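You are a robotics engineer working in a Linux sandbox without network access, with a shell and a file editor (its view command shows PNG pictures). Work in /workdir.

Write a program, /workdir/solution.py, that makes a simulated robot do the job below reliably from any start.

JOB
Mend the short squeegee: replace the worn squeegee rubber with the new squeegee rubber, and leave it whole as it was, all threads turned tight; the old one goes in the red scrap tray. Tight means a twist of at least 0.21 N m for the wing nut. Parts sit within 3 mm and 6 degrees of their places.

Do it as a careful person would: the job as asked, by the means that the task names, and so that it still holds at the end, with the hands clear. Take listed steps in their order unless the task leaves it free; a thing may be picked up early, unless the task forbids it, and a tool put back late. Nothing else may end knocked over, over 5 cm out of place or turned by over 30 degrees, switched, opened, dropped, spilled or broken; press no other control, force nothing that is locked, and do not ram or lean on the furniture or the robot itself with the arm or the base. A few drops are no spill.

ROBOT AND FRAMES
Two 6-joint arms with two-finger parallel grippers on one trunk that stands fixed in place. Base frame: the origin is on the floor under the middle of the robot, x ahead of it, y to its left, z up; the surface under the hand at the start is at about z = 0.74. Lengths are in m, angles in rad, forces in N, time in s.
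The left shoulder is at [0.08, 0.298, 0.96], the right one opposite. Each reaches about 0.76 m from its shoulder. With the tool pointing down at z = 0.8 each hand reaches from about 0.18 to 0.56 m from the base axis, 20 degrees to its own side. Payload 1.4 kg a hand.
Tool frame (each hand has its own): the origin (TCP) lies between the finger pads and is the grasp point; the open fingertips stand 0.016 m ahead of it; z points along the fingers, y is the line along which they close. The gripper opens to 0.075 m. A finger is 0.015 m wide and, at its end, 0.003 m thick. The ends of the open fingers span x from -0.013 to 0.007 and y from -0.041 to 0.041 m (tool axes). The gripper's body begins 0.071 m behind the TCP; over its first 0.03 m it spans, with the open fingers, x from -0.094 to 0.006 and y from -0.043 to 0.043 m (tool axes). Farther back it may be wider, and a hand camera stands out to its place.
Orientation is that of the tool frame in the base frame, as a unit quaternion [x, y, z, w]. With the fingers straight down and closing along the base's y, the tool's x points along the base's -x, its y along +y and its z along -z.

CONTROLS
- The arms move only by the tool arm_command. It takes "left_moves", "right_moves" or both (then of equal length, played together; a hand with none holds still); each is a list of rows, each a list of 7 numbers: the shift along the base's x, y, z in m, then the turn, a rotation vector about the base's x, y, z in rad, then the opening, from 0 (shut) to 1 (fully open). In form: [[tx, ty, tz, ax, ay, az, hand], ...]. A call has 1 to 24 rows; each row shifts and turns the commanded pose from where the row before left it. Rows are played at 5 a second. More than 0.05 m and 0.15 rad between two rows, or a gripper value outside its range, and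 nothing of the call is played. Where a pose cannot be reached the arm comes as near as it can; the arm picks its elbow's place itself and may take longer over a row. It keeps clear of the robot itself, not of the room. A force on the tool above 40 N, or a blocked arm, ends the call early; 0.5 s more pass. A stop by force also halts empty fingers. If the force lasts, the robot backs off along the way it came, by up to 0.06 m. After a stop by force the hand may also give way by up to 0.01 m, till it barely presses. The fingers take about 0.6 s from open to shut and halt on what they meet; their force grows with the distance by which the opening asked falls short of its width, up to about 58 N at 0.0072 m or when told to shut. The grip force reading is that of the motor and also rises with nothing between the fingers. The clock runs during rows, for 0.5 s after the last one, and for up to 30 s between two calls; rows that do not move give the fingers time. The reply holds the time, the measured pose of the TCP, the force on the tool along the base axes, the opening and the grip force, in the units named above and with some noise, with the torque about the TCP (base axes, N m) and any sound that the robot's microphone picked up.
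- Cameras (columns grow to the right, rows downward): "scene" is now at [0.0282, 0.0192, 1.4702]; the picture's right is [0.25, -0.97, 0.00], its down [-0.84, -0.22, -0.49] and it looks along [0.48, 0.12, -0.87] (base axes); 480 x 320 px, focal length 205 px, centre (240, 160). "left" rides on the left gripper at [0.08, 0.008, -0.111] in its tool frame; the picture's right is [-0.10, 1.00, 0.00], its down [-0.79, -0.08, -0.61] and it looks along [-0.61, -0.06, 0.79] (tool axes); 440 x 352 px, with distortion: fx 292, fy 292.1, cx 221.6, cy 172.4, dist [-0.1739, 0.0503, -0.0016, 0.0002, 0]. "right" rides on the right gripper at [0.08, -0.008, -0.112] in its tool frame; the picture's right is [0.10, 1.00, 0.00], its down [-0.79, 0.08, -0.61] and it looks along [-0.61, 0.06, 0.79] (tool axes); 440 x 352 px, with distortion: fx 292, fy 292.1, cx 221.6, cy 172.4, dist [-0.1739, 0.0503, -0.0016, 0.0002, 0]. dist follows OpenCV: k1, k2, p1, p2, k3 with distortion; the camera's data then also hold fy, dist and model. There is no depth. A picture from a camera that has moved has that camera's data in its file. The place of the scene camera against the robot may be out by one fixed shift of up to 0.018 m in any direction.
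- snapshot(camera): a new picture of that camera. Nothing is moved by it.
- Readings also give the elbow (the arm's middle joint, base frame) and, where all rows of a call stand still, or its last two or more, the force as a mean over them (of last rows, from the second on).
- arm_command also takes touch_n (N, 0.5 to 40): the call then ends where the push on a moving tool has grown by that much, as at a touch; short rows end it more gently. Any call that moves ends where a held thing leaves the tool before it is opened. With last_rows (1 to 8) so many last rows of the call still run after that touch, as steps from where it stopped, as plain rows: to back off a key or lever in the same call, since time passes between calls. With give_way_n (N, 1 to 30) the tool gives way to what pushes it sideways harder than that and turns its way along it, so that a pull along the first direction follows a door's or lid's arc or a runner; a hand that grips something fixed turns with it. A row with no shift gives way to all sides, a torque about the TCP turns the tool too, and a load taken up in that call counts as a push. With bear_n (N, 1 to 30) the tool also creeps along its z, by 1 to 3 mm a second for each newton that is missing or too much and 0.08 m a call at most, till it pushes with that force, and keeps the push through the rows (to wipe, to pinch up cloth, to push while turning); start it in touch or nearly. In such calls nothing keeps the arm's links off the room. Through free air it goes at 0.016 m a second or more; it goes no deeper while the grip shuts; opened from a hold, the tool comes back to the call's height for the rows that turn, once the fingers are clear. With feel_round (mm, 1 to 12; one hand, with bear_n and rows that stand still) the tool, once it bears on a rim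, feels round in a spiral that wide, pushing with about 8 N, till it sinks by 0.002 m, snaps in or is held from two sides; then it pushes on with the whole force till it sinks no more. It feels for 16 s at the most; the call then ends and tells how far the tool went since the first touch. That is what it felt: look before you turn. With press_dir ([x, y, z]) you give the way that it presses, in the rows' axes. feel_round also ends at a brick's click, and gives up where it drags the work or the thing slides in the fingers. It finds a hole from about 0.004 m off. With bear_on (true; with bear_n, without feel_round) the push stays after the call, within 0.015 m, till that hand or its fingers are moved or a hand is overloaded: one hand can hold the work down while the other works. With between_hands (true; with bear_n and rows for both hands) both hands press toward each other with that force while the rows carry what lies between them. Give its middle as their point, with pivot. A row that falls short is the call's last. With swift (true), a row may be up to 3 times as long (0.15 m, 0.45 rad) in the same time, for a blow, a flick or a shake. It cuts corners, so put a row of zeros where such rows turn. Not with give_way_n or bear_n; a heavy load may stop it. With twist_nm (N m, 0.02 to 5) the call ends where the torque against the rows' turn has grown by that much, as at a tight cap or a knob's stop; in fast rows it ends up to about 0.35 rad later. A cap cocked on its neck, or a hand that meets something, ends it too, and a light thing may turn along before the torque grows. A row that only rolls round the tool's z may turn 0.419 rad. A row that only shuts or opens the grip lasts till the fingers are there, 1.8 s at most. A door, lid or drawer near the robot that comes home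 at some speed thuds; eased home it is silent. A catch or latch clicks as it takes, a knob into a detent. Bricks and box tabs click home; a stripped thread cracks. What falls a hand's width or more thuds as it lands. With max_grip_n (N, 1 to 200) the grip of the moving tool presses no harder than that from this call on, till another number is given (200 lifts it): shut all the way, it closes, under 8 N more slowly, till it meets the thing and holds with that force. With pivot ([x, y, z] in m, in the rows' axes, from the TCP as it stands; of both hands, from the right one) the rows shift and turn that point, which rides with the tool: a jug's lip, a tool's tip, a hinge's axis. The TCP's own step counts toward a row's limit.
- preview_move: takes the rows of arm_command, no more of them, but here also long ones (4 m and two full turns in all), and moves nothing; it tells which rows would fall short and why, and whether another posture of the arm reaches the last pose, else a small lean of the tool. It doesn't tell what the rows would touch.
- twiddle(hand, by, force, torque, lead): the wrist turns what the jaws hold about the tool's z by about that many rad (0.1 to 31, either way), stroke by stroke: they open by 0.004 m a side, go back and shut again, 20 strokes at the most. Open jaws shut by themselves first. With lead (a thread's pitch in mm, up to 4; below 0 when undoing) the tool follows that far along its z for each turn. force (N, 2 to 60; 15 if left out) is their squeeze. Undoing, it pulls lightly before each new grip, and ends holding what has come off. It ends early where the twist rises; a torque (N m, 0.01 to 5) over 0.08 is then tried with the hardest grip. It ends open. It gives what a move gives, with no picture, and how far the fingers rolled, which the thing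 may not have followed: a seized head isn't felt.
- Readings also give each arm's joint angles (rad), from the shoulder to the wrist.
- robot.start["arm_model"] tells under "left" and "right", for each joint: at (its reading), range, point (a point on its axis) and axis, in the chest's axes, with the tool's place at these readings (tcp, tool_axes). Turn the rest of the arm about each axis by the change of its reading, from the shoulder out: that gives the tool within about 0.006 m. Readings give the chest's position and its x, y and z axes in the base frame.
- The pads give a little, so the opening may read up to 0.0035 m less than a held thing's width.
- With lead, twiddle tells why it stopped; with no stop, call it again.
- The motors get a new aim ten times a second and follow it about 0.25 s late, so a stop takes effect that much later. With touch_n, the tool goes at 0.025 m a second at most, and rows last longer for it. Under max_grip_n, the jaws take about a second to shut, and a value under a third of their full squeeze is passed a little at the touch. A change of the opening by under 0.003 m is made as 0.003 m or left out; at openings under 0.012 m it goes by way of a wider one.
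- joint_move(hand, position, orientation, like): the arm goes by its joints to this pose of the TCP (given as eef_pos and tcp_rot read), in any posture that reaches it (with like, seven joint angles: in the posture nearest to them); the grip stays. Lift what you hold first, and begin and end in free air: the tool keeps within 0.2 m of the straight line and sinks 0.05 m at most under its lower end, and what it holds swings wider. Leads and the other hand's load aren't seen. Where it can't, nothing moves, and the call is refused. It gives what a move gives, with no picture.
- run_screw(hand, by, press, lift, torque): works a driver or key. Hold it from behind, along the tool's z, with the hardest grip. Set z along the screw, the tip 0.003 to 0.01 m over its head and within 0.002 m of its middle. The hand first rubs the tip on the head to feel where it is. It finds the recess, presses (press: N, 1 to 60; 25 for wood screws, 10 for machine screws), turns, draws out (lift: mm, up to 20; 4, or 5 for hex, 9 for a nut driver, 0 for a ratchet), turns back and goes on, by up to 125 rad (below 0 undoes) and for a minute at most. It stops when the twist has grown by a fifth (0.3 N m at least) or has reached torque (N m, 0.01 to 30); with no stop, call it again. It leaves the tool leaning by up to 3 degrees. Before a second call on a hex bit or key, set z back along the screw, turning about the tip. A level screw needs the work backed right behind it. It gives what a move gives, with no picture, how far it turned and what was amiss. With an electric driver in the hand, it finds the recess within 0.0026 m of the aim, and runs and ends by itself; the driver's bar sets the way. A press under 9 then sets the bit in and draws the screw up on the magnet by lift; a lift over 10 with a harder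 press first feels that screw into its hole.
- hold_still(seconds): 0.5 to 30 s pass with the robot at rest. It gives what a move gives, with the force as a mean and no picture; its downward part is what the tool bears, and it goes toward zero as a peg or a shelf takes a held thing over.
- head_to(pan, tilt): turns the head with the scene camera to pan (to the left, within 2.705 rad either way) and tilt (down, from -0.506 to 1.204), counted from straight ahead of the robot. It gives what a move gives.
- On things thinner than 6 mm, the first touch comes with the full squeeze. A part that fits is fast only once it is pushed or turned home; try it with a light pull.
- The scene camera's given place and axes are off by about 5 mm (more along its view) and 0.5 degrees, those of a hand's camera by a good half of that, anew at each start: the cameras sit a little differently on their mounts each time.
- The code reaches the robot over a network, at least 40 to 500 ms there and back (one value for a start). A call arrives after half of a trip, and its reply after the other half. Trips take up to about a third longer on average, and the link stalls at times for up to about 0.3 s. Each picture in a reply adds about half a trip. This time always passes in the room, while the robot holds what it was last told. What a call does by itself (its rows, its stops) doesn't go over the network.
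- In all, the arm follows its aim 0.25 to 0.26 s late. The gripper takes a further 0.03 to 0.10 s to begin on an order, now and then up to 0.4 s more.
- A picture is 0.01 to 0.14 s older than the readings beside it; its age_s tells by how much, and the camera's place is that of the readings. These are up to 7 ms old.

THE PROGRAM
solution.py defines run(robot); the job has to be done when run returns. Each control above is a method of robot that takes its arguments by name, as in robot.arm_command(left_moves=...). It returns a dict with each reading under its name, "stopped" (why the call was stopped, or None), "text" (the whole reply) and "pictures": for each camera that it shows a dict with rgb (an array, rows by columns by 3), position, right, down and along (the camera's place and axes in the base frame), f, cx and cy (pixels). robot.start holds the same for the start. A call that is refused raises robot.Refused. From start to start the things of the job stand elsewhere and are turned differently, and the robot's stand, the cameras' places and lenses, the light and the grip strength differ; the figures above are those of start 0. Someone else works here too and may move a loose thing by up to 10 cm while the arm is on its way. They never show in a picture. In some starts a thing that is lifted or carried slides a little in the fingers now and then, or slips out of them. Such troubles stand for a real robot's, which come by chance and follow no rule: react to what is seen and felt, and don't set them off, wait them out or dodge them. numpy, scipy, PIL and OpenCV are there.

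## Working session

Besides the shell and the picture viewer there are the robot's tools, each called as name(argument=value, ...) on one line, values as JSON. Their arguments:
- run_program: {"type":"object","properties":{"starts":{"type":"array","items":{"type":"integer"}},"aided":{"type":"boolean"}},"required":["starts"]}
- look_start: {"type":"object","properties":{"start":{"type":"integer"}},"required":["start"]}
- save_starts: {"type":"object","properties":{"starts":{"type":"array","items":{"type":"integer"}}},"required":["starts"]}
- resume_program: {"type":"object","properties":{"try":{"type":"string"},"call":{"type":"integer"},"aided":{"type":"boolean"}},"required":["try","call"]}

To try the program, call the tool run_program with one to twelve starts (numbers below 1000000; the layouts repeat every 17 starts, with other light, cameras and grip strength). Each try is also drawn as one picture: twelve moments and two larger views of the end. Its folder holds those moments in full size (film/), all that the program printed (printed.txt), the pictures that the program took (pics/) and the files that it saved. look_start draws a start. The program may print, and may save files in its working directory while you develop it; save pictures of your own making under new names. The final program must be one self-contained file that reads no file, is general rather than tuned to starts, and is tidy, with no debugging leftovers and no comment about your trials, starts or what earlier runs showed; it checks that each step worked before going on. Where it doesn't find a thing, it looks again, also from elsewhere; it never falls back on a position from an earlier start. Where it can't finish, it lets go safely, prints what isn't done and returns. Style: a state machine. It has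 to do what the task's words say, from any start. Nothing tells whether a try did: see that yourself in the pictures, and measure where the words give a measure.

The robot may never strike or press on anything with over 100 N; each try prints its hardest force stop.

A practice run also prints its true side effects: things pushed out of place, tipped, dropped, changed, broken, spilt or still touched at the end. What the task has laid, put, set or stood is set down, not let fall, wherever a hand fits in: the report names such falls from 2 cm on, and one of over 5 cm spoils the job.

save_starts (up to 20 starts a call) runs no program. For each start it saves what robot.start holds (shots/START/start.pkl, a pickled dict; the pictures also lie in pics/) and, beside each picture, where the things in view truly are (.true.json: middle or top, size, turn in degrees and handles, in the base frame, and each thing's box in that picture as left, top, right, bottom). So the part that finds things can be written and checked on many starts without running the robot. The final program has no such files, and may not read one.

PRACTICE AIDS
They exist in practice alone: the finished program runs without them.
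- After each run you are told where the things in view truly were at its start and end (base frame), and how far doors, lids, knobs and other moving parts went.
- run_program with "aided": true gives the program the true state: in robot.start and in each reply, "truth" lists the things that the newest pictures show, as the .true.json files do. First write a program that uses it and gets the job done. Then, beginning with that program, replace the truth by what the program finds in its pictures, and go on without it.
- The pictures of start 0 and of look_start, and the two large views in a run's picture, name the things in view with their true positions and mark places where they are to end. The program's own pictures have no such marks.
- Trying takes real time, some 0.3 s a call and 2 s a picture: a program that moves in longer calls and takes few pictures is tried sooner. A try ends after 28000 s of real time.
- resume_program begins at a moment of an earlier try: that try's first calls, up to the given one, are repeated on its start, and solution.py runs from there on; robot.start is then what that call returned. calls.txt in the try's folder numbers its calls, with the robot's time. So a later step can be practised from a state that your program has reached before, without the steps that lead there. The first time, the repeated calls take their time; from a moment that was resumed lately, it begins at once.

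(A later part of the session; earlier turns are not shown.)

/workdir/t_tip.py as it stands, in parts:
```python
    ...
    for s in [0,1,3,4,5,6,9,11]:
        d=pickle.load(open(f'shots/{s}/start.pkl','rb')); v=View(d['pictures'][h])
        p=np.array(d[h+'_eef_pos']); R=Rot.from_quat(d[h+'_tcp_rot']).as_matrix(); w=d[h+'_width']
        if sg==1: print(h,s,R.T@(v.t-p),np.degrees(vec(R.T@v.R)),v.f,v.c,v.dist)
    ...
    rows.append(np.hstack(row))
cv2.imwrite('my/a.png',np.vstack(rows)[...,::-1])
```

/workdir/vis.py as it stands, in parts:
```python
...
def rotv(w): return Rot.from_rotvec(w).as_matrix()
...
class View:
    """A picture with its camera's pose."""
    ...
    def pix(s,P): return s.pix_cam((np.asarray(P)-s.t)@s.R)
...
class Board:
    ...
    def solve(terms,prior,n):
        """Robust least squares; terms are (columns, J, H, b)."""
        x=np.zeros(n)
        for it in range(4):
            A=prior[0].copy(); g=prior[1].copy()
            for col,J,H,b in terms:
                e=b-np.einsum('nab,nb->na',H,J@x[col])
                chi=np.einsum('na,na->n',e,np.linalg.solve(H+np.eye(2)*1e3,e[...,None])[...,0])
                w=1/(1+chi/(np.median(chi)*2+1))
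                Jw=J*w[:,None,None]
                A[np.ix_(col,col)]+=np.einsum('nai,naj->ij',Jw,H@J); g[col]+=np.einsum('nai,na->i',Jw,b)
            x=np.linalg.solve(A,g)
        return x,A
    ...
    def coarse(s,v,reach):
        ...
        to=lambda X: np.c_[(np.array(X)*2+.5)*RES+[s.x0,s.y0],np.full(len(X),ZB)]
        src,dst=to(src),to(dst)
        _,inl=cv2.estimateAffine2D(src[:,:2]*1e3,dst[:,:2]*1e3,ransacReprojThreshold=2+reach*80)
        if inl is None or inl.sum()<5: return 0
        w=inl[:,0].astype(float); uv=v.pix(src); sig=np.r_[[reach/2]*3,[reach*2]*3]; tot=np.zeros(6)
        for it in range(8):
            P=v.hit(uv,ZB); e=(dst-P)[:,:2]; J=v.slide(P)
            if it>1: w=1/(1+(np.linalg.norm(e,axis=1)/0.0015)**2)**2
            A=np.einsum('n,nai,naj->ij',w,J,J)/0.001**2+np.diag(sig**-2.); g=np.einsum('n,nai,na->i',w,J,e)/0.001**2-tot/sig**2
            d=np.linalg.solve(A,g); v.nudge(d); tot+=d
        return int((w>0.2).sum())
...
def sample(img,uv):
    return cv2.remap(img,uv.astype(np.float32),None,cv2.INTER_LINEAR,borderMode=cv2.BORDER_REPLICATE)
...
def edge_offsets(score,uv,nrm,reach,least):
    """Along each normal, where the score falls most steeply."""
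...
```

```bash
cd /workdir; python3 t_kin.py v 005_start3 | cut -c1-150 | sed -n 3,56p; python3 t_kin.py v 005_start0 | cut -c1-60 | sed -n 3,58p | awk '{if ($0 ~ /[ \[-][3-9]\.|[0-9][0-9]\./) print}'
```

```text
      sag [-3.08  2.13 -3.3 ] base [-4.05  1.37  1.99] [ 0.22 -0.33  0.03] gain% [0. 0. 0. 0. 0. 0.]
    v [ 0.38  1.53  0.79 -0.24  0.13  0.1 ] [0.11 0.35 1.62 1.18 1.57 0.1 ] [-6.0, 1.0, -1.2] [-0.03, 0.01, -0.03]
    v [ 0.01 -0.25  0.95 -0.09 -0.03 -0.06] [0.44 0.49 1.41 1.23 1.56 0.43] [-5.8, 3.4, -1.3] [-0.11, 0.0, 0.01]
    v [-0.13 -0.69  0.63  0.   -0.2  -0.08] [0.68 0.8  0.9  1.42 1.56 0.67] [-7.4, 5.5, -2.2] [-0.08, 0.01, -0.03]
    v [ 0.45  0.43  0.53  0.06 -0.09  0.32] [ 0.75  0.86  0.88  1.4   1.57 -0.03] [-0.1, -0.5, 2.4] [0.0, 0.03, 0.02]
    v [ 0.08  0.21 -0.56  0.2  -0.03  0.27] [ 0.78  0.87  0.87  1.41  1.57 -0.78] [6.7, -7.1, 1.6] [0.04, -0.01, 0.03]
    v [-0.    0.17 -0.26 -0.06  0.11  0.17] [ 0.54  0.58  1.37  1.2   1.57 -1.02] [6.1, -4.0, 0.7] [-0.02, 0.05, 0.08]
    v [-0.17  0.35 -0.14 -0.27  0.12  0.17] [ 0.32  0.42  1.61  1.12  1.57 -1.25] [4.8, -2.5, 0.3] [0.02, 0.05, 0.01]
    v [-0.3  -1.03  0.4  -0.29 -0.   -0.07] [ 0.26  0.64  1.59  0.92  1.57 -1.31] [-4.9, 2.0, 1.3] [0.04, 0.0, 0.06]
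    v [ 0.66 -0.52  0.21 -0.2  -0.06 -0.19] [0.14 0.76 1.37 1.   1.58 0.13] [-2.6, -0.1, 1.3] [0.01, -0.04, -0.06]
    v [-0.04  0.57 -0.29 -0.1   0.22  0.01] [0.26 0.49 1.93 0.73 1.57 0.25] [5.5, -0.7, -1.1] [0.02, 0.02, -0.03]
    v [ 0.38 -0.18  0.35 -0.04 -0.08 -0.08] [0.51 0.61 1.73 0.79 1.57 0.5 ] [-4.5, 2.5, 1.0] [-0.06, -0.05, -0.02]
    v [ 0.38 -0.19 -0.09  0.03 -0.17 -0.07] [0.71 0.81 1.38 0.95 1.57 0.7 ] [-5.8, 4.4, 0.8] [-0.01, 0.02, -0.07]
    v [ 0.5   0.99 -1.52  0.17 -0.06  0.3 ] [ 0.85  0.82  1.38  0.96  1.57 -0.71] [5.3, -4.6, -1.8] [0.02, 0.06, 0.04]
    v [-0.24  0.23 -0.7   0.1   0.08  0.14] [ 0.67  0.58  1.79  0.78  1.57 -0.89] [4.3, -3.2, -1.8] [0.07, 0.04, 0.02]
    v [-0.34 -1.39  0.4  -0.1  -0.16 -0.06] [ 0.63  0.97  0.92  1.24  1.57 -0.93] [-8.0, 4.8, -0.1] [-0.01, -0.08, 0.05]
    nut [ 0.14  1.16 -0.47 -0.02  0.06  0.26] [ 0.65  0.84  1.28  1.03  1.57 -1.7 ] [6.7, -5.3, -1.6] [0.04, 0.05, 0.02]
    nut [-0.16 -1.37  0.42 -0.11 -0.16 -0.21] [ 0.63  0.98  1.01  1.14  1.57 -0.95] [-6.8, 4.7, 1.4] [-0.05, -0.03, -0.04]
    nut [-0.19 -1.08  0.17 -0.04 -0.08 -0.28] [ 0.58  1.1   0.78  1.25  1.57 -0.22] [-8.6, 5.9, -0.2] [-0.05, -0.07, -0.05]
    nut [-0.43 -0.43 -0.72  0.18  0.06 -0.21] [0.51 1.08 0.84 1.24 1.57 0.49] [9.6, -4.9, -0.8] [0.05, 0.03, -0.05]
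    nut [-0.79 -0.21 -0.55  0.11  0.05 -0.25] [0.47 0.93 1.12 1.1  1.57 1.23] [7.3, -4.2, -1.9] [-0.01, 0.04, -0.03]
    nut [ 1.58  1.21  0.44 -0.03 -0.18  0.29] [0.51 1.06 0.85 1.22 1.57 0.52] [-8.1, 5.8, -0.5] [-0.03, -0.03, 0.0]
    nut [ 0.52  1.01 -0.94  0.11  0.07  0.23] [ 0.57  1.1   0.79  1.26  1.57 -0.2 ] [8.8, -5.7, -0.5] [0.08, 0.05, 0.03]
    nut [ 0.25  1.19 -0.61  0.03  0.04  0.27] [ 0.63  0.99  1.    1.15  1.57 -0.93] [-3.0, 1.0, -1.5] [0.02, -0.02, 0.04]
    nut [-0.07 -0.63 -0.49  0.07 -0.17  0.01] [ 0.59  0.87  1.21  1.1   1.41 -1.76] [6.3, -4.2, -0.7] [0.03, -0.07, 0.02]
    nut [-0.62 -1.18  0.06 -0.05 -0.01 -0.24] [ 0.58  0.87  1.2   0.98  1.42 -0.99] [-5.2, 2.5, 0.0] [-0.02, 0.05, -0.04]
    nut [-0.64 -1.06  0.66 -0.03 -0.03 -0.23] [ 0.56  0.87  1.19  0.91  1.52 -0.23] [-6.8, 4.2, 0.3] [-0.04, 0.03, -0.07]
    nut [-0.5  -0.95 -0.03 -0.02  0.07 -0.25] [0.54 0.87 1.2  0.91 1.65 0.52] [4.1, -3.7, 0.6] [-0.05, 0.03, -0.07]
    nut [-0.63 -0.73 -0.52 -0.09  0.12 -0.29] [0.53 0.87 1.2  1.02 1.73 1.29] [3.0, -1.6, -1.1] [-0.08, 0.01, 0.0]
    nut [ 1.01  1.77  0.22  0.13 -0.08  0.22] [0.54 0.87 1.19 0.94 1.67 0.55] [-2.1, 1.2, -0.3] [0.07, -0.03, 0.07]
    nut [ 1.01  1.73  0.48  0.13 -0.15  0.33] [ 0.56  0.87  1.19  0.91  1.54 -0.21] [-4.8, 3.6, 0.3] [0.08, -0.02, 0.09]
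    nut [ 0.86  1.3  -0.39  0.17 -0.12  0.3 ] [ 0.58  0.87  1.21  0.96  1.43 -0.97] [5.8, -3.2, -1.3] [0.04, -0.07, 0.06]
    base [-0.86 -0.95  0.06  0.03  0.04 -0.18] [ 0.57  0.87  1.2   0.92  1.48 -0.48] [-1.5, 0.2, -1.1] [-0.02, 0.09, -0.08]
    step [-0.6  -0.89  0.56 -0.02 -0.06 -0.16] [ 0.57  0.87  1.19  0.92  1.48 -0.48] [-6.8, 4.3, 0.0] [-0.03, 0.05, -0.07]
    step [-0.72 -1.07  0.69 -0.   -0.03 -0.18] [ 0.57  0.88  1.18  0.92  1.48 -0.48] [-6.9, 4.6, 0.3] [-0.07, -0.01, 0.0]
    step [-0.43 -1.23  0.52 -0.03 -0.08 -0.15] [ 0.57  0.89  1.17  0.92  1.48 -0.48] [-7.5, 2.7, 0.1] [-0.05, -0.01, -0.02]
    step [-0.3  -0.96  0.42 -0.02 -0.07 -0.1 ] [ 0.57  0.88  1.17  0.92  1.48 -0.48] [-3.1, 1.9, 0.6] [-0.08, 0.01, -0.06]
    step [-0.57 -0.45 -0.32  0.06  0.02 -0.08] [ 0.57  0.88  1.19  0.92  1.48 -0.48] [6.0, -3.4, -0.6] [-0.01, 0.01, -0.02]
    step [-0.42 -0.05 -0.64  0.04  0.02 -0.04] [ 0.57  0.88  1.2   0.92  1.48 -0.48] [8.4, -4.4, -0.9] [0.0, 0.05, -0.06]
    step [-0.78 -0.65 -0.58  0.05  0.06 -0.14] [ 0.57  0.88  1.2   0.92  1.48 -0.48] [6.9, -4.2, -1.1] [0.0, 0.03, -0.06]
    step [-0.99 -0.93 -0.71  0.07  0.11 -0.16] [ 0.57  0.87  1.21  0.92  1.48 -0.48] [7.0, -5.4, -1.7] [0.0, 0.06, -0.04]
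    step [-0.77 -0.87 -0.57  0.07  0.05 -0.14] [ 0.56  0.87  1.22  0.91  1.48 -0.48] [6.1, -4.8, -1.7] [0.02, 0.09, 0.02]
    step [-0.36  0.03 -0.26  0.04  0.02 -0.02] [ 0.56  0.87  1.22  0.91  1.48 -0.48] [-2.2, 1.1, -1.0] [-0.01, 0.05, -0.03]
    step [ 0.22  0.69  0.34 -0.02 -0.03  0.08] [ 0.57  0.87  1.21  0.92  1.48 -0.48] [-4.2, 3.2, -0.7] [0.01, 0.06, -0.02]
    step [ 0.73  1.06  0.43 -0.01 -0.06  0.16] [ 0.57  0.87  1.2   0.92  1.48 -0.48] [-4.9, 4.1, -0.3] [-0.01, 0.04, 0.01]
    step [ 0.72  1.22  0.24  0.   -0.02  0.15] [ 0.57  0.87  1.2   0.92  1.48 -0.48] [-4.5, 2.8, 0.1] [-0.04, 0.01, -0.05]
    step [ 0.64  1.18 -0.14  0.03  0.01  0.14] [ 0.57  0.87  1.2   0.92  1.48 -0.48] [-3.4, 3.5, -2.0] [-0.09, -0.03, -0.03]
    step [0.78 1.47 0.16 0.02 0.01 0.17] [ 0.57  0.87  1.19  0.92  1.48 -0.48] [-3.4, 2.5, -1.8] [-0.06, -0.03, -0.07]
    step [ 0.74  0.95  0.11  0.02 -0.02  0.15] [ 0.57  0.87  1.19  0.92  1.48 -0.48] [3.8, -1.9, 0.2] [0.02, 0.03, -0.05]
    step [ 0.72  0.89  0.25  0.01 -0.03  0.13] [ 0.57  0.87  1.2   0.92  1.48 -0.48] [2.6, -1.0, 1.2] [-0.04, 0.03, -0.05]
    step [ 0.57  0.84  0.58 -0.01 -0.08  0.13] [ 0.57  0.87  1.2   0.92  1.48 -0.48] [-3.5, 2.8, 1.0] [-0.03, 0.04, -0.02]
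    fingers [-0.73 -0.77  0.01 -0.02  0.03 -0.15] [0.51 0.46 1.39 1.29 1.56 0.5 ] [2.1, -1.9, -1.1] [-0.12, -0.02, -0.03]
    fingers [-0.63 -0.85  0.14 -0.03  0.02 -0.16] [0.51 0.46 1.39 1.29 1.56 0.5 ] [-3.0, 1.5, -2.4] [-0.07, 0.01, -0.05]
    fingers [-0.37 -0.49  0.49 -0.06 -0.03 -0.13] [0.51 0.46 1.39 1.29 1.56 0.51] [-3.1, 2.5, -2.1] [-0.05, -0.02, 0.0]
      sag [ -0.22   1.13 -12.48] base [11.37  1.01 -0.72] [ 
    nut [-9.07 -4.71 20.71 -2.17  3.59 -1.87] [0.39 0.54 1.7
```

```bash
cd /workdir; cat > t_fing.py <<'EOF'
import pickle,sys
from vis import *
from scipy.optimize import least_squares
np.set_printoptions(suppress=True,linewidth=170,precision=2)
def model(g,w):
    xt,xb,t,ko,kb,kf,kv=g
    segs=[((xt,0.0007,0.016),(xt,t-0.0007,0.016),3),((xt+kf*0.002,t+ko*0.002,0.014),(xt+kf*0.016,t+ko*0.016,0.0),12),
          ((xt-0.002,0,0.016),(xb+0.002,0,0.016),7),((xb-kb*0.002,kv*0.002,0.014),(xb-kb*0.02,kv*0.02,-0.004),12)]
    P=[];T=[];C=[]
    for sg in (-1,1):
        for a,b,n in segs:
            q=np.linspace(a,b,n); q[:,1]=(q[:,1]+w/2)*sg; P.append(q); T.append(np.tile(q[-1]-q[0],(n,1))); C.append(np.tile([0,sg*(w/2+0.002),0.006],(n,1)))
    return np.vstack(P),np.vstack(T),np.vstack(C)
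data=[]
for s in range(17):
    d=pickle.load(open(f'shots/{s}/start.pkl','rb'))
    for h in ('left','right'):
        v=View(d['pictures'][h]); p=np.array(d[h+'_eef_pos']); R=Rot.from_quat(d[h+'_tcp_rot']).as_matrix()
        v.t=R.T@(v.t-p); v.R=R.T@v.R
        data.append([v,d[h+'_width'],-np.minimum(v.rgb.max(2),130).astype(np.float32),np.zeros(6),s,h])
g=np.array([0.005,-0.005,0.0025,0.2,0.6,0.0,0.0])
def proj(v,x,P): return v.pix(P@rotv(x[3:]).T+x[:3])
def normals(v,x,w):
    P,T,C=model(g,w); uv=proj(v,x,P); tn=proj(v,x,P+T*1e-3)-uv; n=tn[:,::-1]*[1,-1]; n/=np.linalg.norm(n,axis=1)[:,None]
    n*=np.sign(np.sum(n*(uv-proj(v,x,C)),1))[:,None]; return uv,n
for D in data:
    v,w,sc,x=D[:4]; uv,n=normals(v,x,w); sh=np.stack(np.meshgrid(np.arange(-14,15),np.arange(-14,15)),-1).reshape(-1,1,2)
    c=np.clip(sample(sc,uv+sh-n*2)-sample(sc,uv+sh+n*2),-30,30).sum(1); b=sh[np.argmax(c),0]
    x[:3]=v.R[:,:2]@(b/v.f*0.145)
for reach in (4,3,2,2):
    obs=[]
    for v,w,sc,x,*_ in data:
        uv,n=normals(v,x,w); off,ok=edge_offsets(sc,uv,n,reach,4); obs.append((ok,(uv+n*off[:,None])[ok],n[ok]))
    def f(z):
        out=[]
        for k,((v,w,*_),(ok,u,n)) in enumerate(zip(data,obs)):
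            x=z[7+6*k:13+6*k]; out.append(np.sum((proj(v,x,model(z[:7],w)[0][ok])-u)*n,1)); out.append(x/np.r_[[0.003]*3,[0.005]*3]*0.2)
        return np.r_[np.concatenate(out),z[5]*100]
    r=least_squares(f,np.r_[g,np.concatenate([D[3] for D in data])],loss='soft_l1',f_scale=0.3,x_scale='jac',max_nfev=12)
    g=r.x[:7]
    for k,D in enumerate(data): D[3]=r.x[7+6*k:13+6*k]
    print(g*[1e3,1e3,1e3,1,1,1,1],np.median(np.abs(r.fun)))
X=np.array([D[3] for D in data]); print(X[:,:3].mean(0)*1e3,X[:,:3].std(0)*1e3,np.degrees(X[:,3:].std(0)))
for D in data:
    if D[4] in (0,3,4): print(D[4],D[5],-D[3][:3]*1e3,-np.degrees(D[3][3:]))
rows=[]
for D in data[:8]:
    v,w,sc,x=D[:4]; uv,n=normals(v,x,w); row=[]
    for half in (uv[:34],uv[34:]):
        c=half[1].round().astype(int); k=5; im=cv2.resize(v.rgb[c[1]-10:c[1]+60,c[0]-22:c[0]+22],None,fx=k,fy=k,interpolation=cv2.INTER_CUBIC)
        for q in ((half-(c-[22,10])+.5)*k-.5).round().astype(int): cv2.circle(im,tuple(int(a) for a in q),1,(255,0,255),-1)
        row.append(im)
    rows.append(np.vstack(row))
cv2.imwrite('my/a.png',np.hstack(rows)[...,::-1])
EOF
time python3 t_fing.py
```

```text
[ 5.11 -5.27  2.62  0.2   0.69  0.   -0.02] 0.1728787237603666
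[ 5.34 -5.74  2.53  0.18  0.81  0.    0.  ] 0.13083784422963762
[ 5.78 -5.34  2.56  0.18  0.9   0.    0.02] 0.11721592870998489
[ 5.79 -5.5   2.55  0.18  0.91  0.    0.03] 0.11971105133067972
[ 0.1  -0.08 -1.62] [2.69 1.47 3.27] [0.53 0.42 0.33]
0 left [ 1.03 -0.45  2.69] [ 0.24 -0.12 -0.02]
0 right [ 2.83 -0.12 -0.74] [-0.86  1.19  0.17]
3 left [ 2.85 -0.12 -1.21] [-0.4  -0.    0.14]
3 right [1.03 1.04 2.76] [-0.19 -0.35 -0.04]
4 left [ 0.79 -0.27 -0.42] [-0.56 -0.12 -0.57]
4 right [-0.92  0.74  5.03] [ 0.02  0.78 -0.01]
real	0m51.331s
user	0m56.749s
sys	0m0.140s
```

View /workdir/my/a.png

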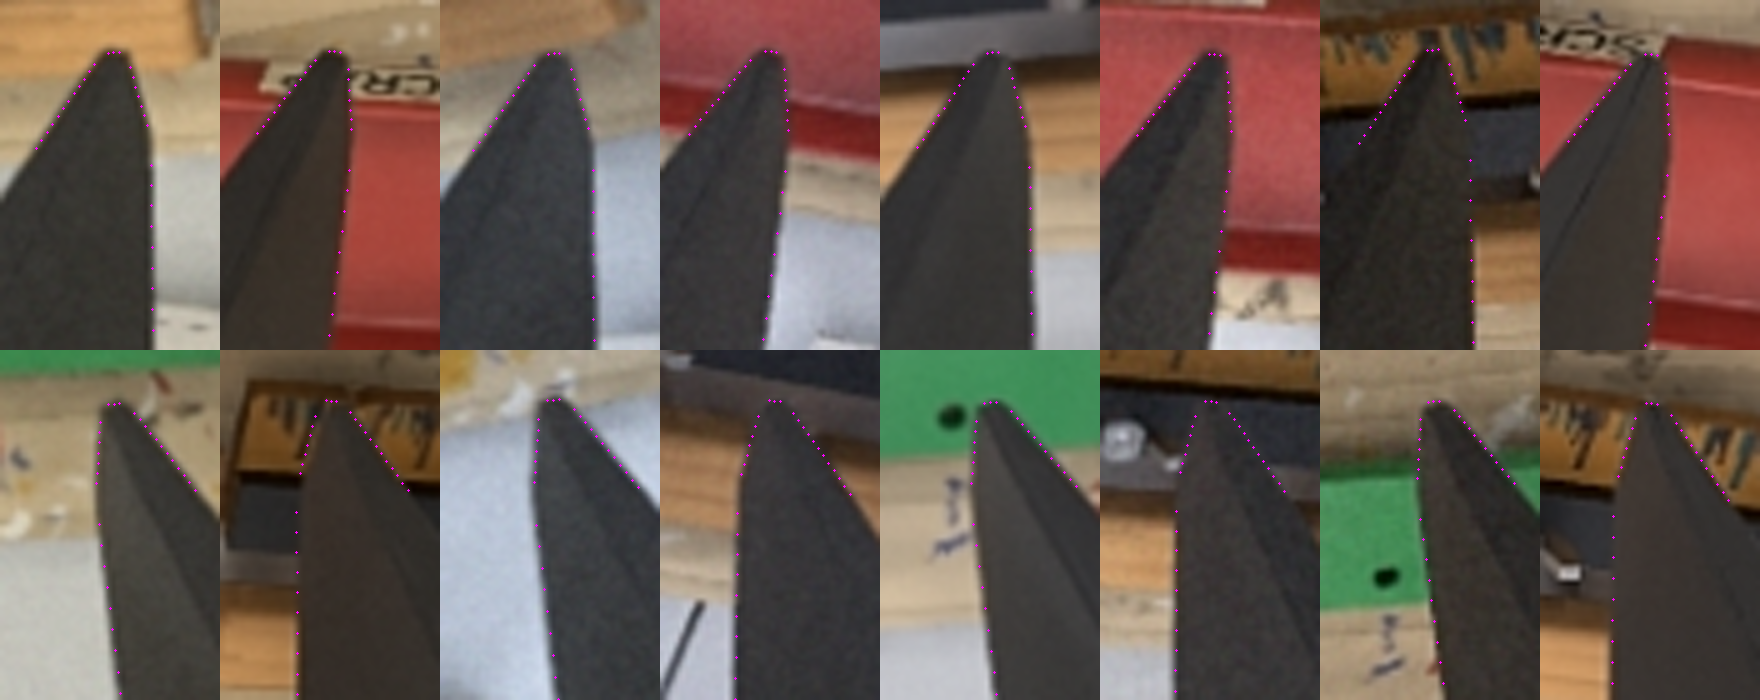

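```bash
cd /workdir; cat > t_fing2.py <<'EOF'
import pickle,sys
from vis import *
from scipy.optimize import least_squares
np.set_printoptions(suppress=True,linewidth=170,precision=2)
def model(g,w):
    xt,xb,t,ko,kb,gap,kv=g
    segs=[((xt,0.0007,0.016),(xt,t-0.0007,0.016),3),((xt,t+ko*0.002,0.014),(xt,t+ko*0.016,0.0),12),
          ((xt-0.002,0,0.016),(xb+0.002,0,0.016),7),((xb-kb*0.002,kv*0.002,0.014),(xb-kb*0.02,kv*0.02,-0.004),12)]
    P=[];T=[];C=[]
    for sg in (-1,1):
        for a,b,n in segs:
            q=np.linspace(a,b,n); q[:,1]=(q[:,1]+w/2+gap)*sg; P.append(q); T.append(np.tile(q[-1]-q[0],(n,1))); C.append(np.tile([0,sg*(w/2+0.002),0.006],(n,1)))
    return np.vstack(P),np.vstack(T),np.vstack(C)
data=[];X=[]
for s in (0,1,3,4):
    D=pickle.load(open(f'runs/005_start{s}/log.pkl','rb'))
    for h in ('left','right'):
        E=[e for e in D['log'] if e['hand']==h]
        for e in E[-2:]+[E[10]]:
            v=View(e['pic']); d=e['r']; p=np.array(d[h+'_eef_pos']); R=Rot.from_quat(d[h+'_tcp_rot']).as_matrix()
            if e is E[-2]: t0,R0=R.T@(v.t-p),R.T@v.R
            v.t,v.R=t0,R0
            data.append([v,d[h+'_width'],-np.minimum(v.rgb.max(2),130).astype(np.float32),len(X),s,h])
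        X.append(np.zeros(6))
X=np.array(X)
g=np.array([0.0058,-0.0055,0.00255,0.18,0.9,0.0,0.03])
def proj(v,x,P): return v.pix((P-[0,0,0.016])@rotv(x[3:]).T+x[:3]+[0,0,0.016])
def normals(v,x,w):
    P,T,C=model(g,w); uv=proj(v,x,P); tn=proj(v,x,P+T*1e-3)-uv; n=tn[:,::-1]*[1,-1]; n/=np.linalg.norm(n,axis=1)[:,None]
    n*=np.sign(np.sum(n*(uv-proj(v,x,C)),1))[:,None]; return uv,n
for D in data[::3]:
    v,w,sc,k=D[:4]; uv,n=normals(v,X[k],w); sh=np.stack(np.meshgrid(np.arange(-14,15),np.arange(-14,15)),-1).reshape(-1,1,2)
    c=np.clip(sample(sc,uv+sh-n*2)-sample(sc,uv+sh+n*2),-30,30).sum(1); b=sh[np.argmax(c),0]
    X[k,:3]=v.R[:,:2]@(b/v.f*0.145)
for reach in (4,3,2,2):
    obs=[]
    for v,w,sc,k,*_ in data:
        uv,n=normals(v,X[k],w); off,ok=edge_offsets(sc,uv,n,reach,4); obs.append((ok,(uv+n*off[:,None])[ok],n[ok]))
    def f(z):
        out=[]
        for (v,w,_,k,*_),(ok,u,n) in zip(data,obs):
            x=z[7+6*k:13+6*k]; out.append(np.sum((proj(v,x,model(z[:7],w)[0][ok])-u)*n,1)); out.append(x/np.r_[[0.003]*3,[0.005]*3]*0.2)
        return np.r_[np.concatenate(out),(z[0]-0.0058)*1e4]
    r=least_squares(f,np.r_[g,X.ravel()],loss='soft_l1',f_scale=0.3,x_scale='jac',max_nfev=15)
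    g=r.x[:7]; X=r.x[7:].reshape(-1,6)
    print(g*[1e3,1e3,1e3,1,1,1e3,1],np.median(np.abs(r.fun)))
for D in data[::3]: print(D[4],D[5],D[1],-X[D[3],:3]*1e3,-np.degrees(X[D[3],3:]))
EOF
time python3 t_fing2.py
```

```text
[ 5.8  -5.9   2.62  0.18  0.86  0.3   0.02] 0.15383954946510897
[ 5.8  -5.89  2.58  0.18  0.87  0.31  0.02] 0.14328259003917132
[ 5.8  -5.91  2.58  0.18  0.87  0.3   0.02] 0.13423336751772275
[ 5.8  -5.92  2.57  0.18  0.86  0.31  0.02] 0.13462286452780725
0 left 0.0319 [ 1.92 -0.42  1.21] [-0.2   0.19 -0.28]
0 right 0.0319 [ 3.48 -0.13 -0.99] [-0.06  0.16  0.02]
1 left 0.032 [-3.33 -1.56  3.13] [ 0.11 -0.15 -0.07]
1 right 0.032 [ 0.45  1.01 -1.08] [-0.01 -0.06  0.1 ]
3 left 0.032 [ 3.3   0.04 -1.97] [-0.44 -0.    0.06]
3 right 0.032 [1.8  1.24 1.71] [-0.06 -0.13  0.04]
4 left 0.0319 [ 1.37  0.08 -1.36] [-0.17  0.39 -0.02]
4 right 0.0319 [-0.18  0.71  4.31] [0.02 0.01 0.1 ]
real	0m7.109s
user	0m9.541s
sys	0m0.100s
```

```bash
cd /workdir; grep -c STOP runs/005*/printed.txt; grep -n -v '^step' runs/005_start0/printed.txt | cut -c1-150 | sed -n '14,24p;45,66p'; python3 -c "
import pickle
D=pickle.load(open('runs/005_start0/log.pkl','rb'))
ks=set()
for e in D['log']:
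    for k in e['r']:
        if k not in ks: ks.add(k); print(repr(k), str(e['r'][k])[:100])
"
```

```text
runs/005_start0/printed.txt:0
runs/005_start1/printed.txt:0
runs/005_start3/printed.txt:0
runs/005_start4/printed.txt:0
14:v 37.6 [0.3042, 0.1108, 0.808] err [-0.8  0.8 -1. ] [0.1 0.7 0.6] F [3.9, -2.9, -1.2] M [0.01, 0.0, 0.05] w 0.075 0.1 
15:v 39.6 [0.3039, 0.2106, 0.8098] err [-1.1  0.6  0.8] [0.2 0.6 0.5] F [2.9, -2.2, -1.5] M [0.03, 0.03, 0.04] w 0.075 0.0 
16:v 41.9 [0.4078, 0.1532, 0.8491] err [ 2.8 -1.8  0.1] [-0.4 -0.4 -0.2] F [-4.8, 2.8, -0.3] M [-0.02, -0.02, -0.04] w 0.075 0.1 
17:nut 44.5 [0.4036, 0.1544, 0.8208] err [-1.4 -0.6 -0.2] [0.  0.5 0.8] F [4.6, -3.3, -2.1] M [0.02, 0.03, 0.05] w 0.075 0.0 
18:nut 47.1 [0.4074, 0.1537, 0.8219] err [ 2.4 -1.3  0.9] [-0.4 -0.2 -0.9] F [-4.0, 2.7, 0.6] M [-0.04, -0.01, -0.05] w 0.075 0.2 
19:nut 49.6 [0.4068, 0.1544, 0.8213] err [ 1.8 -0.6  0.3] [-0.2 -0.2 -0.6] F [-5.7, 2.2, 1.1] M [0.0, -0.06, -0.04] w 0.075 0.1 
20:nut 52.3 [0.404, 0.1553, 0.8199] err [-1.   0.3 -1.1] [ 0.   0.3 -0.9] F [6.4, -2.3, -2.1] M [0.01, 0.05, -0.09] w 0.075 0.1 
21:nut 54.9 [0.4034, 0.1551, 0.82] err [-1.6  0.1 -1. ] [ 0.1  0.4 -0.6] F [5.3, -1.0, -0.4] M [0.0, 0.08, -0.05] w 0.075 0.1 
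22:nut 57.4 [0.4069, 0.1543, 0.8222] err [ 1.9 -0.7  1.2] [-0.2 -0.2  0.8] F [-6.2, 3.0, 0.0] M [-0.04, -0.05, 0.06] w 0.075 0.1 
23:nut 60.0 [0.4039, 0.1536, 0.8193] err [-1.1 -1.4 -1.7] [-0.   0.3  0.7] F [3.8, -1.0, -0.9] M [-0.03, 0.03, 0.04] w 0.075 0.1 
24:nut 62.6 [0.4032, 0.1558, 0.8204] err [-1.8  0.8 -0.6] [0.1 0.6 0.8] F [5.9, -2.3, -1.9] M [-0.01, 0.01, 0.03] w 0.075 0.0 
63:v 137.4 [0.3042, 0.0119, 0.8118] err [-0.8  1.9  2.8] [0.6 0.  0.6] F [-4.4, -3.8, 0.7] M [0.04, -0.01, 0.02] w 0.075 0.1 
64:v 139.5 [0.3078, 0.1102, 0.8125] err [2.8 0.2 3.5] [ 0.7 -0.1  0.5] F [-5.7, -7.9, -0.3] M [0.07, -0.02, 0.07] w 0.075 0.1 
65:v 143.4 [0.3035, 0.1082, 0.8057] err [-1.5 -1.8 -3.3] [-0.6  0.4 -0.8] F [5.5, 10.1, -1.6] M [-0.01, 0.06, -0.05] w 0.075 0.1 
66:v 145.4 [0.3016, 0.0098, 0.8073] err [-3.4 -0.2 -1.7] [-0.6  0.5 -0.6] F [2.8, 4.0, -1.5] M [-0.03, 0.07, -0.09] w 0.075 0.0 
67:skip right 0 0.045 0.1 -90 0
68:nut 148.0 [0.4049, 0.0671, 0.8216] err [-0.1  2.1  0.6] [ 0.4 -0.3 -0.5] F [1.3, 1.4, 0.6] M [0.01, 0.02, -0.02] w 0.075 0.1 
69:skip right 0 0.045 0.072 -90 0
70:skip right 0 0.045 0.072 -45 0
71:skip right 0 0.045 0.072 0 0
72:nut 151.2 [0.4039, 0.0641, 0.8227] err [-1.1 -0.9  1.7] [ -0.4  -1.  144.1] F [-1.5, -1.3, 2.0] M [0.04, -0.03, 0.04] w 0.075 0.0 
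73:skip right 0 0.045 0.072 0 0
74:skip right 0 0.045 0.072 -45 0
75:skip right 0 0.045 0.072 -90 0
76:nut 155.5 [0.401, 0.0609, 0.8171] err [-4.  -4.1 -3.9] [ -0.2 -11.1  32.2] F [3.0, 2.3, -2.0] M [-0.06, -0.03, -0.01] w 0.075 0.1 
77:nut 158.1 [0.4016, 0.0666, 0.8215] err [-3.4  1.6  0.5] [-7.  -9.1 33.2] F [-4.4, -6.0, -0.3] M [0.04, 0.02, 0.05] w 0.075 0.1 
78:nut 160.6 [0.4011, 0.067, 0.8215] err [-3.9  2.   0.5] [-10.8  -1.   33.2] F [-0.1, -0.5, 2.0] M [0.08, 0.01, 0.05] w 0.075 0.1 
79:nut 162.0 [0.3996, 0.0649, 0.8211] err [-5.4 -0.1  0.1] [-10.8   4.2  71.4] F [-1.0, -1.5, 2.8] M [0.07, 0.03, 0.02] w 0.075 0.0 
80:nut 163.2 [0.3979, 0.0627, 0.8198] err [-7.1 -2.3 -1.2] [ -9.1   9.5 113.3] F [0.4, 0.6, 0.0] M [0.07, 0.01, 0.03] w 0.075 0.0 
81:nut 165.8 [0.397, 0.0575, 0.8168] err [-8.  -7.5 -4.2] [-13.8   1.7 111.7] F [5.0, 7.7, -1.2] M [-0.06, 0.0, -0.06] w 0.075 0.1 
82:nut 168.4 [0.3966, 0.0572, 0.8154] err [-8.4 -7.8 -5.6] [-10.1  -8.3 111.7] F [2.9, 5.9, -1.2] M [-0.08, -0.02, -0.01] w 0.075 0.0 
83:nut 169.8 [0.3958, 0.0582, 0.8162] err [-9.2 -6.8 -4.8] [ -5.2 -11.   76.7] F [4.3, 6.1, -1.9] M [-0.06, 0.01, -0.03] w 0.075 0.0 
84:base 172.1 [0.3973, 0.0634, 0.8202] err [-7.7 -1.6 -0.8] [-9.1 -8.4 78. ] F [-4.8, -7.1, -0.7] M [0.07, 0.02, -0.01] w 0.075 0.0 
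'stopped' None
'clock' 6.1
'left_eef_pos' [0.3241, 0.3585, 0.9277]
'left_tcp_rot' [0.003, 1.0, 0.001, -0.003]
'left_ft_force' [-5.0, -0.3, -1.7]
'left_moment' [0.02, 0.01, -0.02]
'left_width' 0.075
'left_gripper_force' 0.1
'left_joint angles' [-0.185, 0.182, 0.0, 1.836, 1.127, 1.573, -0.19]
'left_elbow' [0.1272, 0.312, 1.2198]
'right_eef_pos' [0.219, -0.3485, 0.9702]
'right_tcp_rot' [0.003, 1.0, -0.003, 0.002]
'right_ft_force' [-2.2, -0.4, -2.5]
'right_moment' [-0.08, 0.0, -0.03]
'right_width' 0.075
'right_gripper_force' 0.0
'right_joint angles' [-0.23, -0.248, 0.0, 2.08, 1.306, 1.576, -0.225]
'right_elbow' [0.016, -0.2902, 1.2161]
"left joints allow a turn about the tool's z of" [1.92, -2.269]
'chest position' [-0.0, 0.0, 0.9598]
'chest axes' [[1.0, 0.0, 0.0], [0.0, 1.0, 0.0], [0.0, 0.0, 1.0]]
'head pan, tilt' [0.255, 1.056]
'truth' [{'name': 'new squeegee rubber', 'centre': [0.419, 0.345, 0.761], 'size': [0.16, 0.045, 0.009], 'yaw
'left_mean force' [-1.77, -0.13, -1.95]
'right_mean force' [0.05, 0.03, 0.05]
"right joints allow a turn about the tool's z of" [1.571, -2.618]
'right hand out of reach, approached as far as the arm can' row 1 (row 1: the arm can't take that pose from this posture; short by 0.002 m and 0.052 rad)
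```

```bash
cd /workdir; mkdir -p src; cat > src/a_base.py <<'EOF'
import cv2
import numpy as np
from scipy.optimize import least_squares
from scipy.spatial.transform import Rotation

# Work frame: origin on the board between the two studs, x toward the handle, y along the bar, z up.
BOARD_TOP = 0.749
STUD_Y = 0.045
PLATE_TOP = 0.006
BAR_HALF = np.array([0.011, 0.08, 0.004])
RUBBER_HALF = np.array([0.0225, 0.08, 0.0045])
RUBBER_HOLE_X = 0.0115
BAR_TOP = PLATE_TOP + 2 * RUBBER_HALF[2] + 2 * BAR_HALF[2]
HOLDER_BOX = (np.array([-0.036, -0.092, 0.0]), np.array([0.068, 0.092, 0.036]))
FULL_OPEN = 0.075
TIP = 0.016
DEG = np.pi / 180


class Trouble(Exception):
    """A step did not work."""


# ---------------------------------------------------------------- geometry

def turn(w):
    return cv2.Rodrigues(np.asarray(w, float))[0]


def turn_of(R):
    return Rotation.from_matrix(R).as_rotvec()


def frame(p=(0, 0, 0), R=np.eye(3)):
    T = np.eye(4)
    T[:3, :3], T[:3, 3] = R, p
    return T


def twist(x):
    return frame(x[:3], turn(x[3:6]))


def flat_frame(x, y, z, yaw):
    return frame((x, y, z), turn((0, 0, yaw)))


def inv(T):
    return frame(-T[:3, :3].T @ T[:3, 3], T[:3, :3].T)


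def apply(T, P):
    return np.asarray(P) @ T[:3, :3].T + T[:3, 3]


def gap(A, B):
    """Shift and turn, in the outer axes, that lead from pose B to pose A."""
    return np.r_[A[:3, 3] - B[:3, 3], turn_of(A[:3, :3] @ B[:3, :3].T)]


def nudged(T, d):
    return frame(T[:3, 3] + d[:3], turn(d[3:6]) @ T[:3, :3])


def yaw_of(T):
    return np.arctan2(-T[0, 1], T[1, 1])


def wrap(angle, period=2 * np.pi):
    return (angle + period / 2) % period - period / 2


def tool_frame(pose):
    """A pose is (x, y, z, yaw, lean): the point between the fingertips, and the lean toward the camera."""
    R = turn((0, 0, pose[3])) @ turn((0, -pose[4], 0)) @ np.diag([-1.0, 1.0, -1.0])
    return frame(pose[:3], R)


def unit(v):
    return v / np.linalg.norm(v, axis=-1, keepdims=True)


def disk(r):
    return cv2.getStructuringElement(cv2.MORPH_ELLIPSE, (2 * r + 1, 2 * r + 1))


def ramp(x, lo, hi):
    return np.clip((x - lo) / (hi - lo), 0, 1).astype(np.float32)


def sample(image, uv):
    return cv2.remap(image, uv.astype(np.float32), None, cv2.INTER_LINEAR, borderMode=cv2.BORDER_REPLICATE)


EOF
cat > src/b_view.py <<'EOF'
# ---------------------------------------------------------------- pictures

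class View:
    """A picture and the pose T of its camera."""

    def __init__(self, picture):
        self.rgb = np.asarray(picture["rgb"])
        self.h, self.w = self.rgb.shape[:2]
        self.f = np.array([picture["f"], picture.get("fy", picture["f"])], float)
        self.c = np.array([picture["cx"], picture["cy"]], float) - 0.5
        self.dist = np.array(picture.get("dist", np.zeros(5)), float)
        axes = np.array([picture["right"], picture["down"], picture["along"]], float).T
        self.read = frame(picture["position"], Rotation.from_matrix(axes).as_matrix())
        self.T = self.read
        self.log = np.log(self.rgb.astype(np.float32) + 8)
        soft = cv2.GaussianBlur(self.log, (0, 0), 0.8)
        self.warmth = soft[..., 0] - soft[..., 2]
        self.greenness = soft[..., 1] - (soft[..., 0] + soft[..., 2]) / 2
        self.lightness = soft.mean(2)
        self.tone = None
        self.wood = None

    @property
    def eye(self):
        return self.T[:3, 3]

    def lens(self, Q):
        z = np.maximum(Q[..., 2], 1e-3)
        x, y = Q[..., 0] / z, Q[..., 1] / z
        k1, k2, p1, p2, k3 = self.dist.tolist()
        r2 = np.minimum(x * x + y * y, 2.5)
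        k = 1 + r2 * (k1 + r2 * (k2 + r2 * k3))
        u = x * k + 2 * p1 * x * y + p2 * (r2 + 2 * x * x)
        v = y * k + p1 * (r2 + 2 * y * y) + 2 * p2 * x * y
        (fx, fy), (cx, cy) = self.f.tolist(), self.c.tolist()
        return np.stack([u * fx + cx, v * fy + cy], -1)

    def pixels(self, P):
        return self.lens((np.asarray(P) - self.eye) @ self.T[:3, :3])

    def inside(self, uv, margin=0):
        return (uv >= margin).all(-1) & (uv < np.array([self.w, self.h]) - 1 - margin).all(-1)

    def rays(self, uv):
        K = np.array([[self.f[0], 0, self.c[0]], [0, self.f[1], self.c[1]], [0, 0, 1]])
        n = cv2.undistortPointsIter(np.asarray(uv, float).reshape(-1, 1, 2), K, self.dist, None, None,
                                    (cv2.TERM_CRITERIA_COUNT, 20, 0)).reshape(-1, 2)
        return np.c_[n, np.ones(len(n))] @ self.T[:3, :3].T

    def hit(self, uv, z=0.0):
        d = self.rays(uv)
        return self.eye + d * ((z - self.eye[2]) / d[:, 2])[:, None]

    def grid(self, plane, shape, step):
        """Pixels of a grid that starts at the origin of the frame plane and runs along its x and y."""
        M = (inv(self.T) @ plane).astype(np.float32)
        i = np.arange(shape[0], dtype=np.float32)[:, None, None] * step
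        j = np.arange(shape[1], dtype=np.float32)[None, :, None] * step
        return self.lens(M[:3, 3] + i * M[:3, 0] + j * M[:3, 1]).astype(np.float32)

    def slide(self, P):
        """How the board points P under fixed pixels move when the camera is nudged."""
        d = P - self.eye
        J = np.concatenate([np.tile(np.eye(3), (len(d), 1, 1)), np.cross(d[:, None], np.eye(3))], 2)
        return J[:, :2] - (d[:, :2] / d[:, 2:])[:, :, None] * J[:, 2:]

    def cover(self, T, lo, hi):
        """Mask of the box from lo to hi in the frame T."""
        axes = [np.linspace(a, b, n) for a, b, n in zip(lo, hi, (5, 7, 2))]
        uv = self.pixels(apply(T, np.stack(np.meshgrid(*axes), -1).reshape(-1, 3)))
        mask = np.zeros((self.h, self.w), np.uint8)
        cv2.fillConvexPoly(mask, cv2.convexHull(np.clip(uv, -2000, 2000).round().astype(np.int32)), 1)
        return mask

    def tone_at(self, P):
        """The typical colour of the picture at the points P."""
        uv = self.pixels(P)
        u, v = uv[self.inside(uv)].round().astype(int).T
        lit = self.lightness[v, u] > np.percentile(self.lightness[v, u], 80) - 0.5
        return np.array([np.median(c[v, u][lit]) for c in (self.warmth, self.greenness, self.lightness)])

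    def mark_wood(self, margin=0.0):
        """Marks the bare board with its specks."""
        warm, green, light = self.tone
        m = (abs(self.warmth - warm) < 0.17) & (abs(self.greenness - green) < 0.07) & (self.lightness > light - 0.9)
        m = cv2.morphologyEx(m.astype(np.uint8), cv2.MORPH_OPEN, disk(2))
        _, label, stats, _ = cv2.connectedComponentsWithStats(1 - m, connectivity=4)
        speck = stats[:, cv2.CC_STAT_AREA] < 700
        speck[0] = True
        grow = np.array([margin, margin, 0])
        m = speck[label].astype(np.uint8) * (1 - self.cover(np.eye(4), HOLDER_BOX[0] - grow, HOLDER_BOX[1] + grow))
        m[[0, -1]] = m[:, [0, -1]] = 0
        self.wood = cv2.erode(m, disk(3))

    def colour(self, name):
        """How much each pixel has that colour, from 0 to 1, judged against the board's tone."""
        warm, green, light = (c - t for c, t in zip((self.warmth, self.greenness, self.lightness), self.tone))
        if name == "dark":
            return ramp(light, -0.55, -1.0) * ramp(warm, 0.35, 0.1) * ramp(green, 0.25, 0.1)
        if name == "green":
            return ramp(green, 0.15, 0.4)
        if name == "red":
            return ramp(green, -0.2, -0.38) * ramp(warm, 0.2, 0.5)
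        return ramp(warm, 0.2, 0.45) * ramp(green, -0.25, -0.12)


def find_pattern(view, z, centre, reach, yaws, patches, step=0.002):
    """Finds a flat pattern at the height z. A patch is (colour, weight, x from, x to, half length).

    Returns its frame and how well it fits, 1 at best."""
    rim = int(np.ceil(max(max(abs(p[2]), abs(p[3]), p[4]) for p in patches) / step)) + 1
    n = int(reach / step) + rim
    colours = {p[0]: view.colour(p[0]) for p in patches}
    best = (-np.inf, None)
    for yaw in yaws:
        plane = flat_frame(centre[0], centre[1], z, yaw) @ frame((-n * step, -n * step, 0))
        uv = view.grid(plane, (2 * n + 1, 2 * n + 1), step)
        sums = {k: cv2.integral(cv2.remap(c, uv, None, cv2.INTER_LINEAR)) for k, c in colours.items()}
        m, fit = 2 * (n - rim) + 1, 0
        for name, weight, x0, x1, half in patches:
            a, b, c, d = (rim + int(round(e / step + 0.5 + 1e-6)) for e in (x0, x1, -half, half))
            S = sums[name]
            total = S[b:b + m, d:d + m] - S[a:a + m, d:d + m] - S[b:b + m, c:c + m] + S[a:a + m, c:c + m]
            fit = fit + weight * total / ((b - a) * (d - c))
        i, j = np.unravel_index(np.argmax(fit), fit.shape)
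        if fit[i, j] > best[0]:
            best = (fit[i, j], plane @ frame(((i + rim) * step, (j + rim) * step, 0)))
    return best[1], best[0]


def slab_pattern(colour, half, border=0.008):
    """A rectangle of one colour with none of it round about."""
    x, y = half[:2]
    ratio = (x + border) * (y + border) / (x * y)
    return [(colour, 1 + 0.5 / (ratio - 1), -x, x, y), (colour, -0.5 * ratio / (ratio - 1), -x - border, x + border, y + border)]


SQUEEGEE_PATTERN = [("dark", 0.4, -0.011, 0.011, 0.08), ("orange", 0.5, -0.034, -0.011, 0.08),
                    ("orange", 0.4, 0.035, 0.059, 0.08), ("orange", -0.3, -0.011, 0.03, 0.08),
                    ("orange", -0.6, -0.06, 0.085, 0.12), ("dark", -0.5, -0.06, 0.085, 0.12)]


def box_outline(eye, half, step=0.003):
    """Points along the outline of a box about the origin as seen from eye, with directions and inner points."""
    points, along = [], []
    for k in range(3):
        a, b = (i for i in range(3) if i != k)
        for sa in (-1, 1):
            for sb in (-1, 1):
                if (sa * eye[a] > half[a]) != (sb * eye[b] > half[b]):
                    q = np.zeros((max(2, int(2 * half[k] / step)), 3))
                    q[:, k] = np.linspace(-1, 1, len(q)) * (half[k] - 0.002)
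                    q[:, a], q[:, b] = sa * half[a], sb * half[b]
                    points.append(q)
                    along.append(np.tile(np.eye(3)[k], (len(q), 1)))
    points, along = np.vstack(points), np.vstack(along)
    return points, along, points * along


def finger_outline(width):
    """The same for the two fingertips, from the point between them, in the tool's axes."""
    edges = [((5.8, 0.7, 0), (5.8, 1.9, 0), 3), ((5.8, 2.9, -2), (5.8, 5.5, -16), 12),
             ((3.8, 0, 0), (-3.9, 0, 0), 7), ((-7.6, 0, -2), (-23.1, 0.4, -20), 12)]
    points = np.vstack([np.linspace(a, b, n) for a, b, n in edges]) / 1000 + (0, width / 2 + 0.0003, 0)
    along = np.vstack([np.tile(unit(np.subtract(b, a)), (n, 1)) for a, b, n in edges])
    inner = np.tile((0, width / 2 + 0.002, -0.01), (len(points), 1))
    return tuple(np.vstack([a, a * (1, -1, 1)]) for a in (points, along, inner))


def outline_pixels(view, T, outline):
    """Pixels and outward normals of an outline that is given in the frame T."""
    points, along, inner = outline
    uv = view.pixels(apply(T, points))
    normal = unit((view.pixels(apply(T, points + along * 1e-4)) - uv)[:, ::-1] * (1, -1))
    return uv, normal * np.sign(((uv - view.pixels(apply(T, inner))) * normal).sum(1))[:, None]


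def find_edges(image, uv, normal, reach, least):
    """Along each normal, the place where the image falls most steeply."""
    d = np.arange(-reach - 1.5, reach + 1.6, 0.5)
    side = normal[:, ::-1] * (1, -1)
    profile = sum(sample(image, (uv + side * k)[:, None] + normal[:, None] * d[:, None]) for k in (-1, 0, 1)) / 3
    fall, d = (profile[:, :-4] - profile[:, 4:]) / 2, d[2:-2]
    k = np.argmax(fall[:, 1:-1] * (1 - 0.4 * (d[1:-1] / (reach + 1)) ** 2), 1) + 1
    a, b, c = (fall[np.arange(len(k)), k + i] for i in (-1, 0, 1))
    offset = d[k] + 0.5 * np.clip((a - c) / np.minimum(2 * (a - 2 * b + c), -1e-9), -1, 1)
    return uv + normal * offset[:, None], (b > least) & (b >= a) & (b >= c)


def fit_outline(shots, place, spread, reaches, least=4.0):
    """Fits an outline to the edges in pictures.

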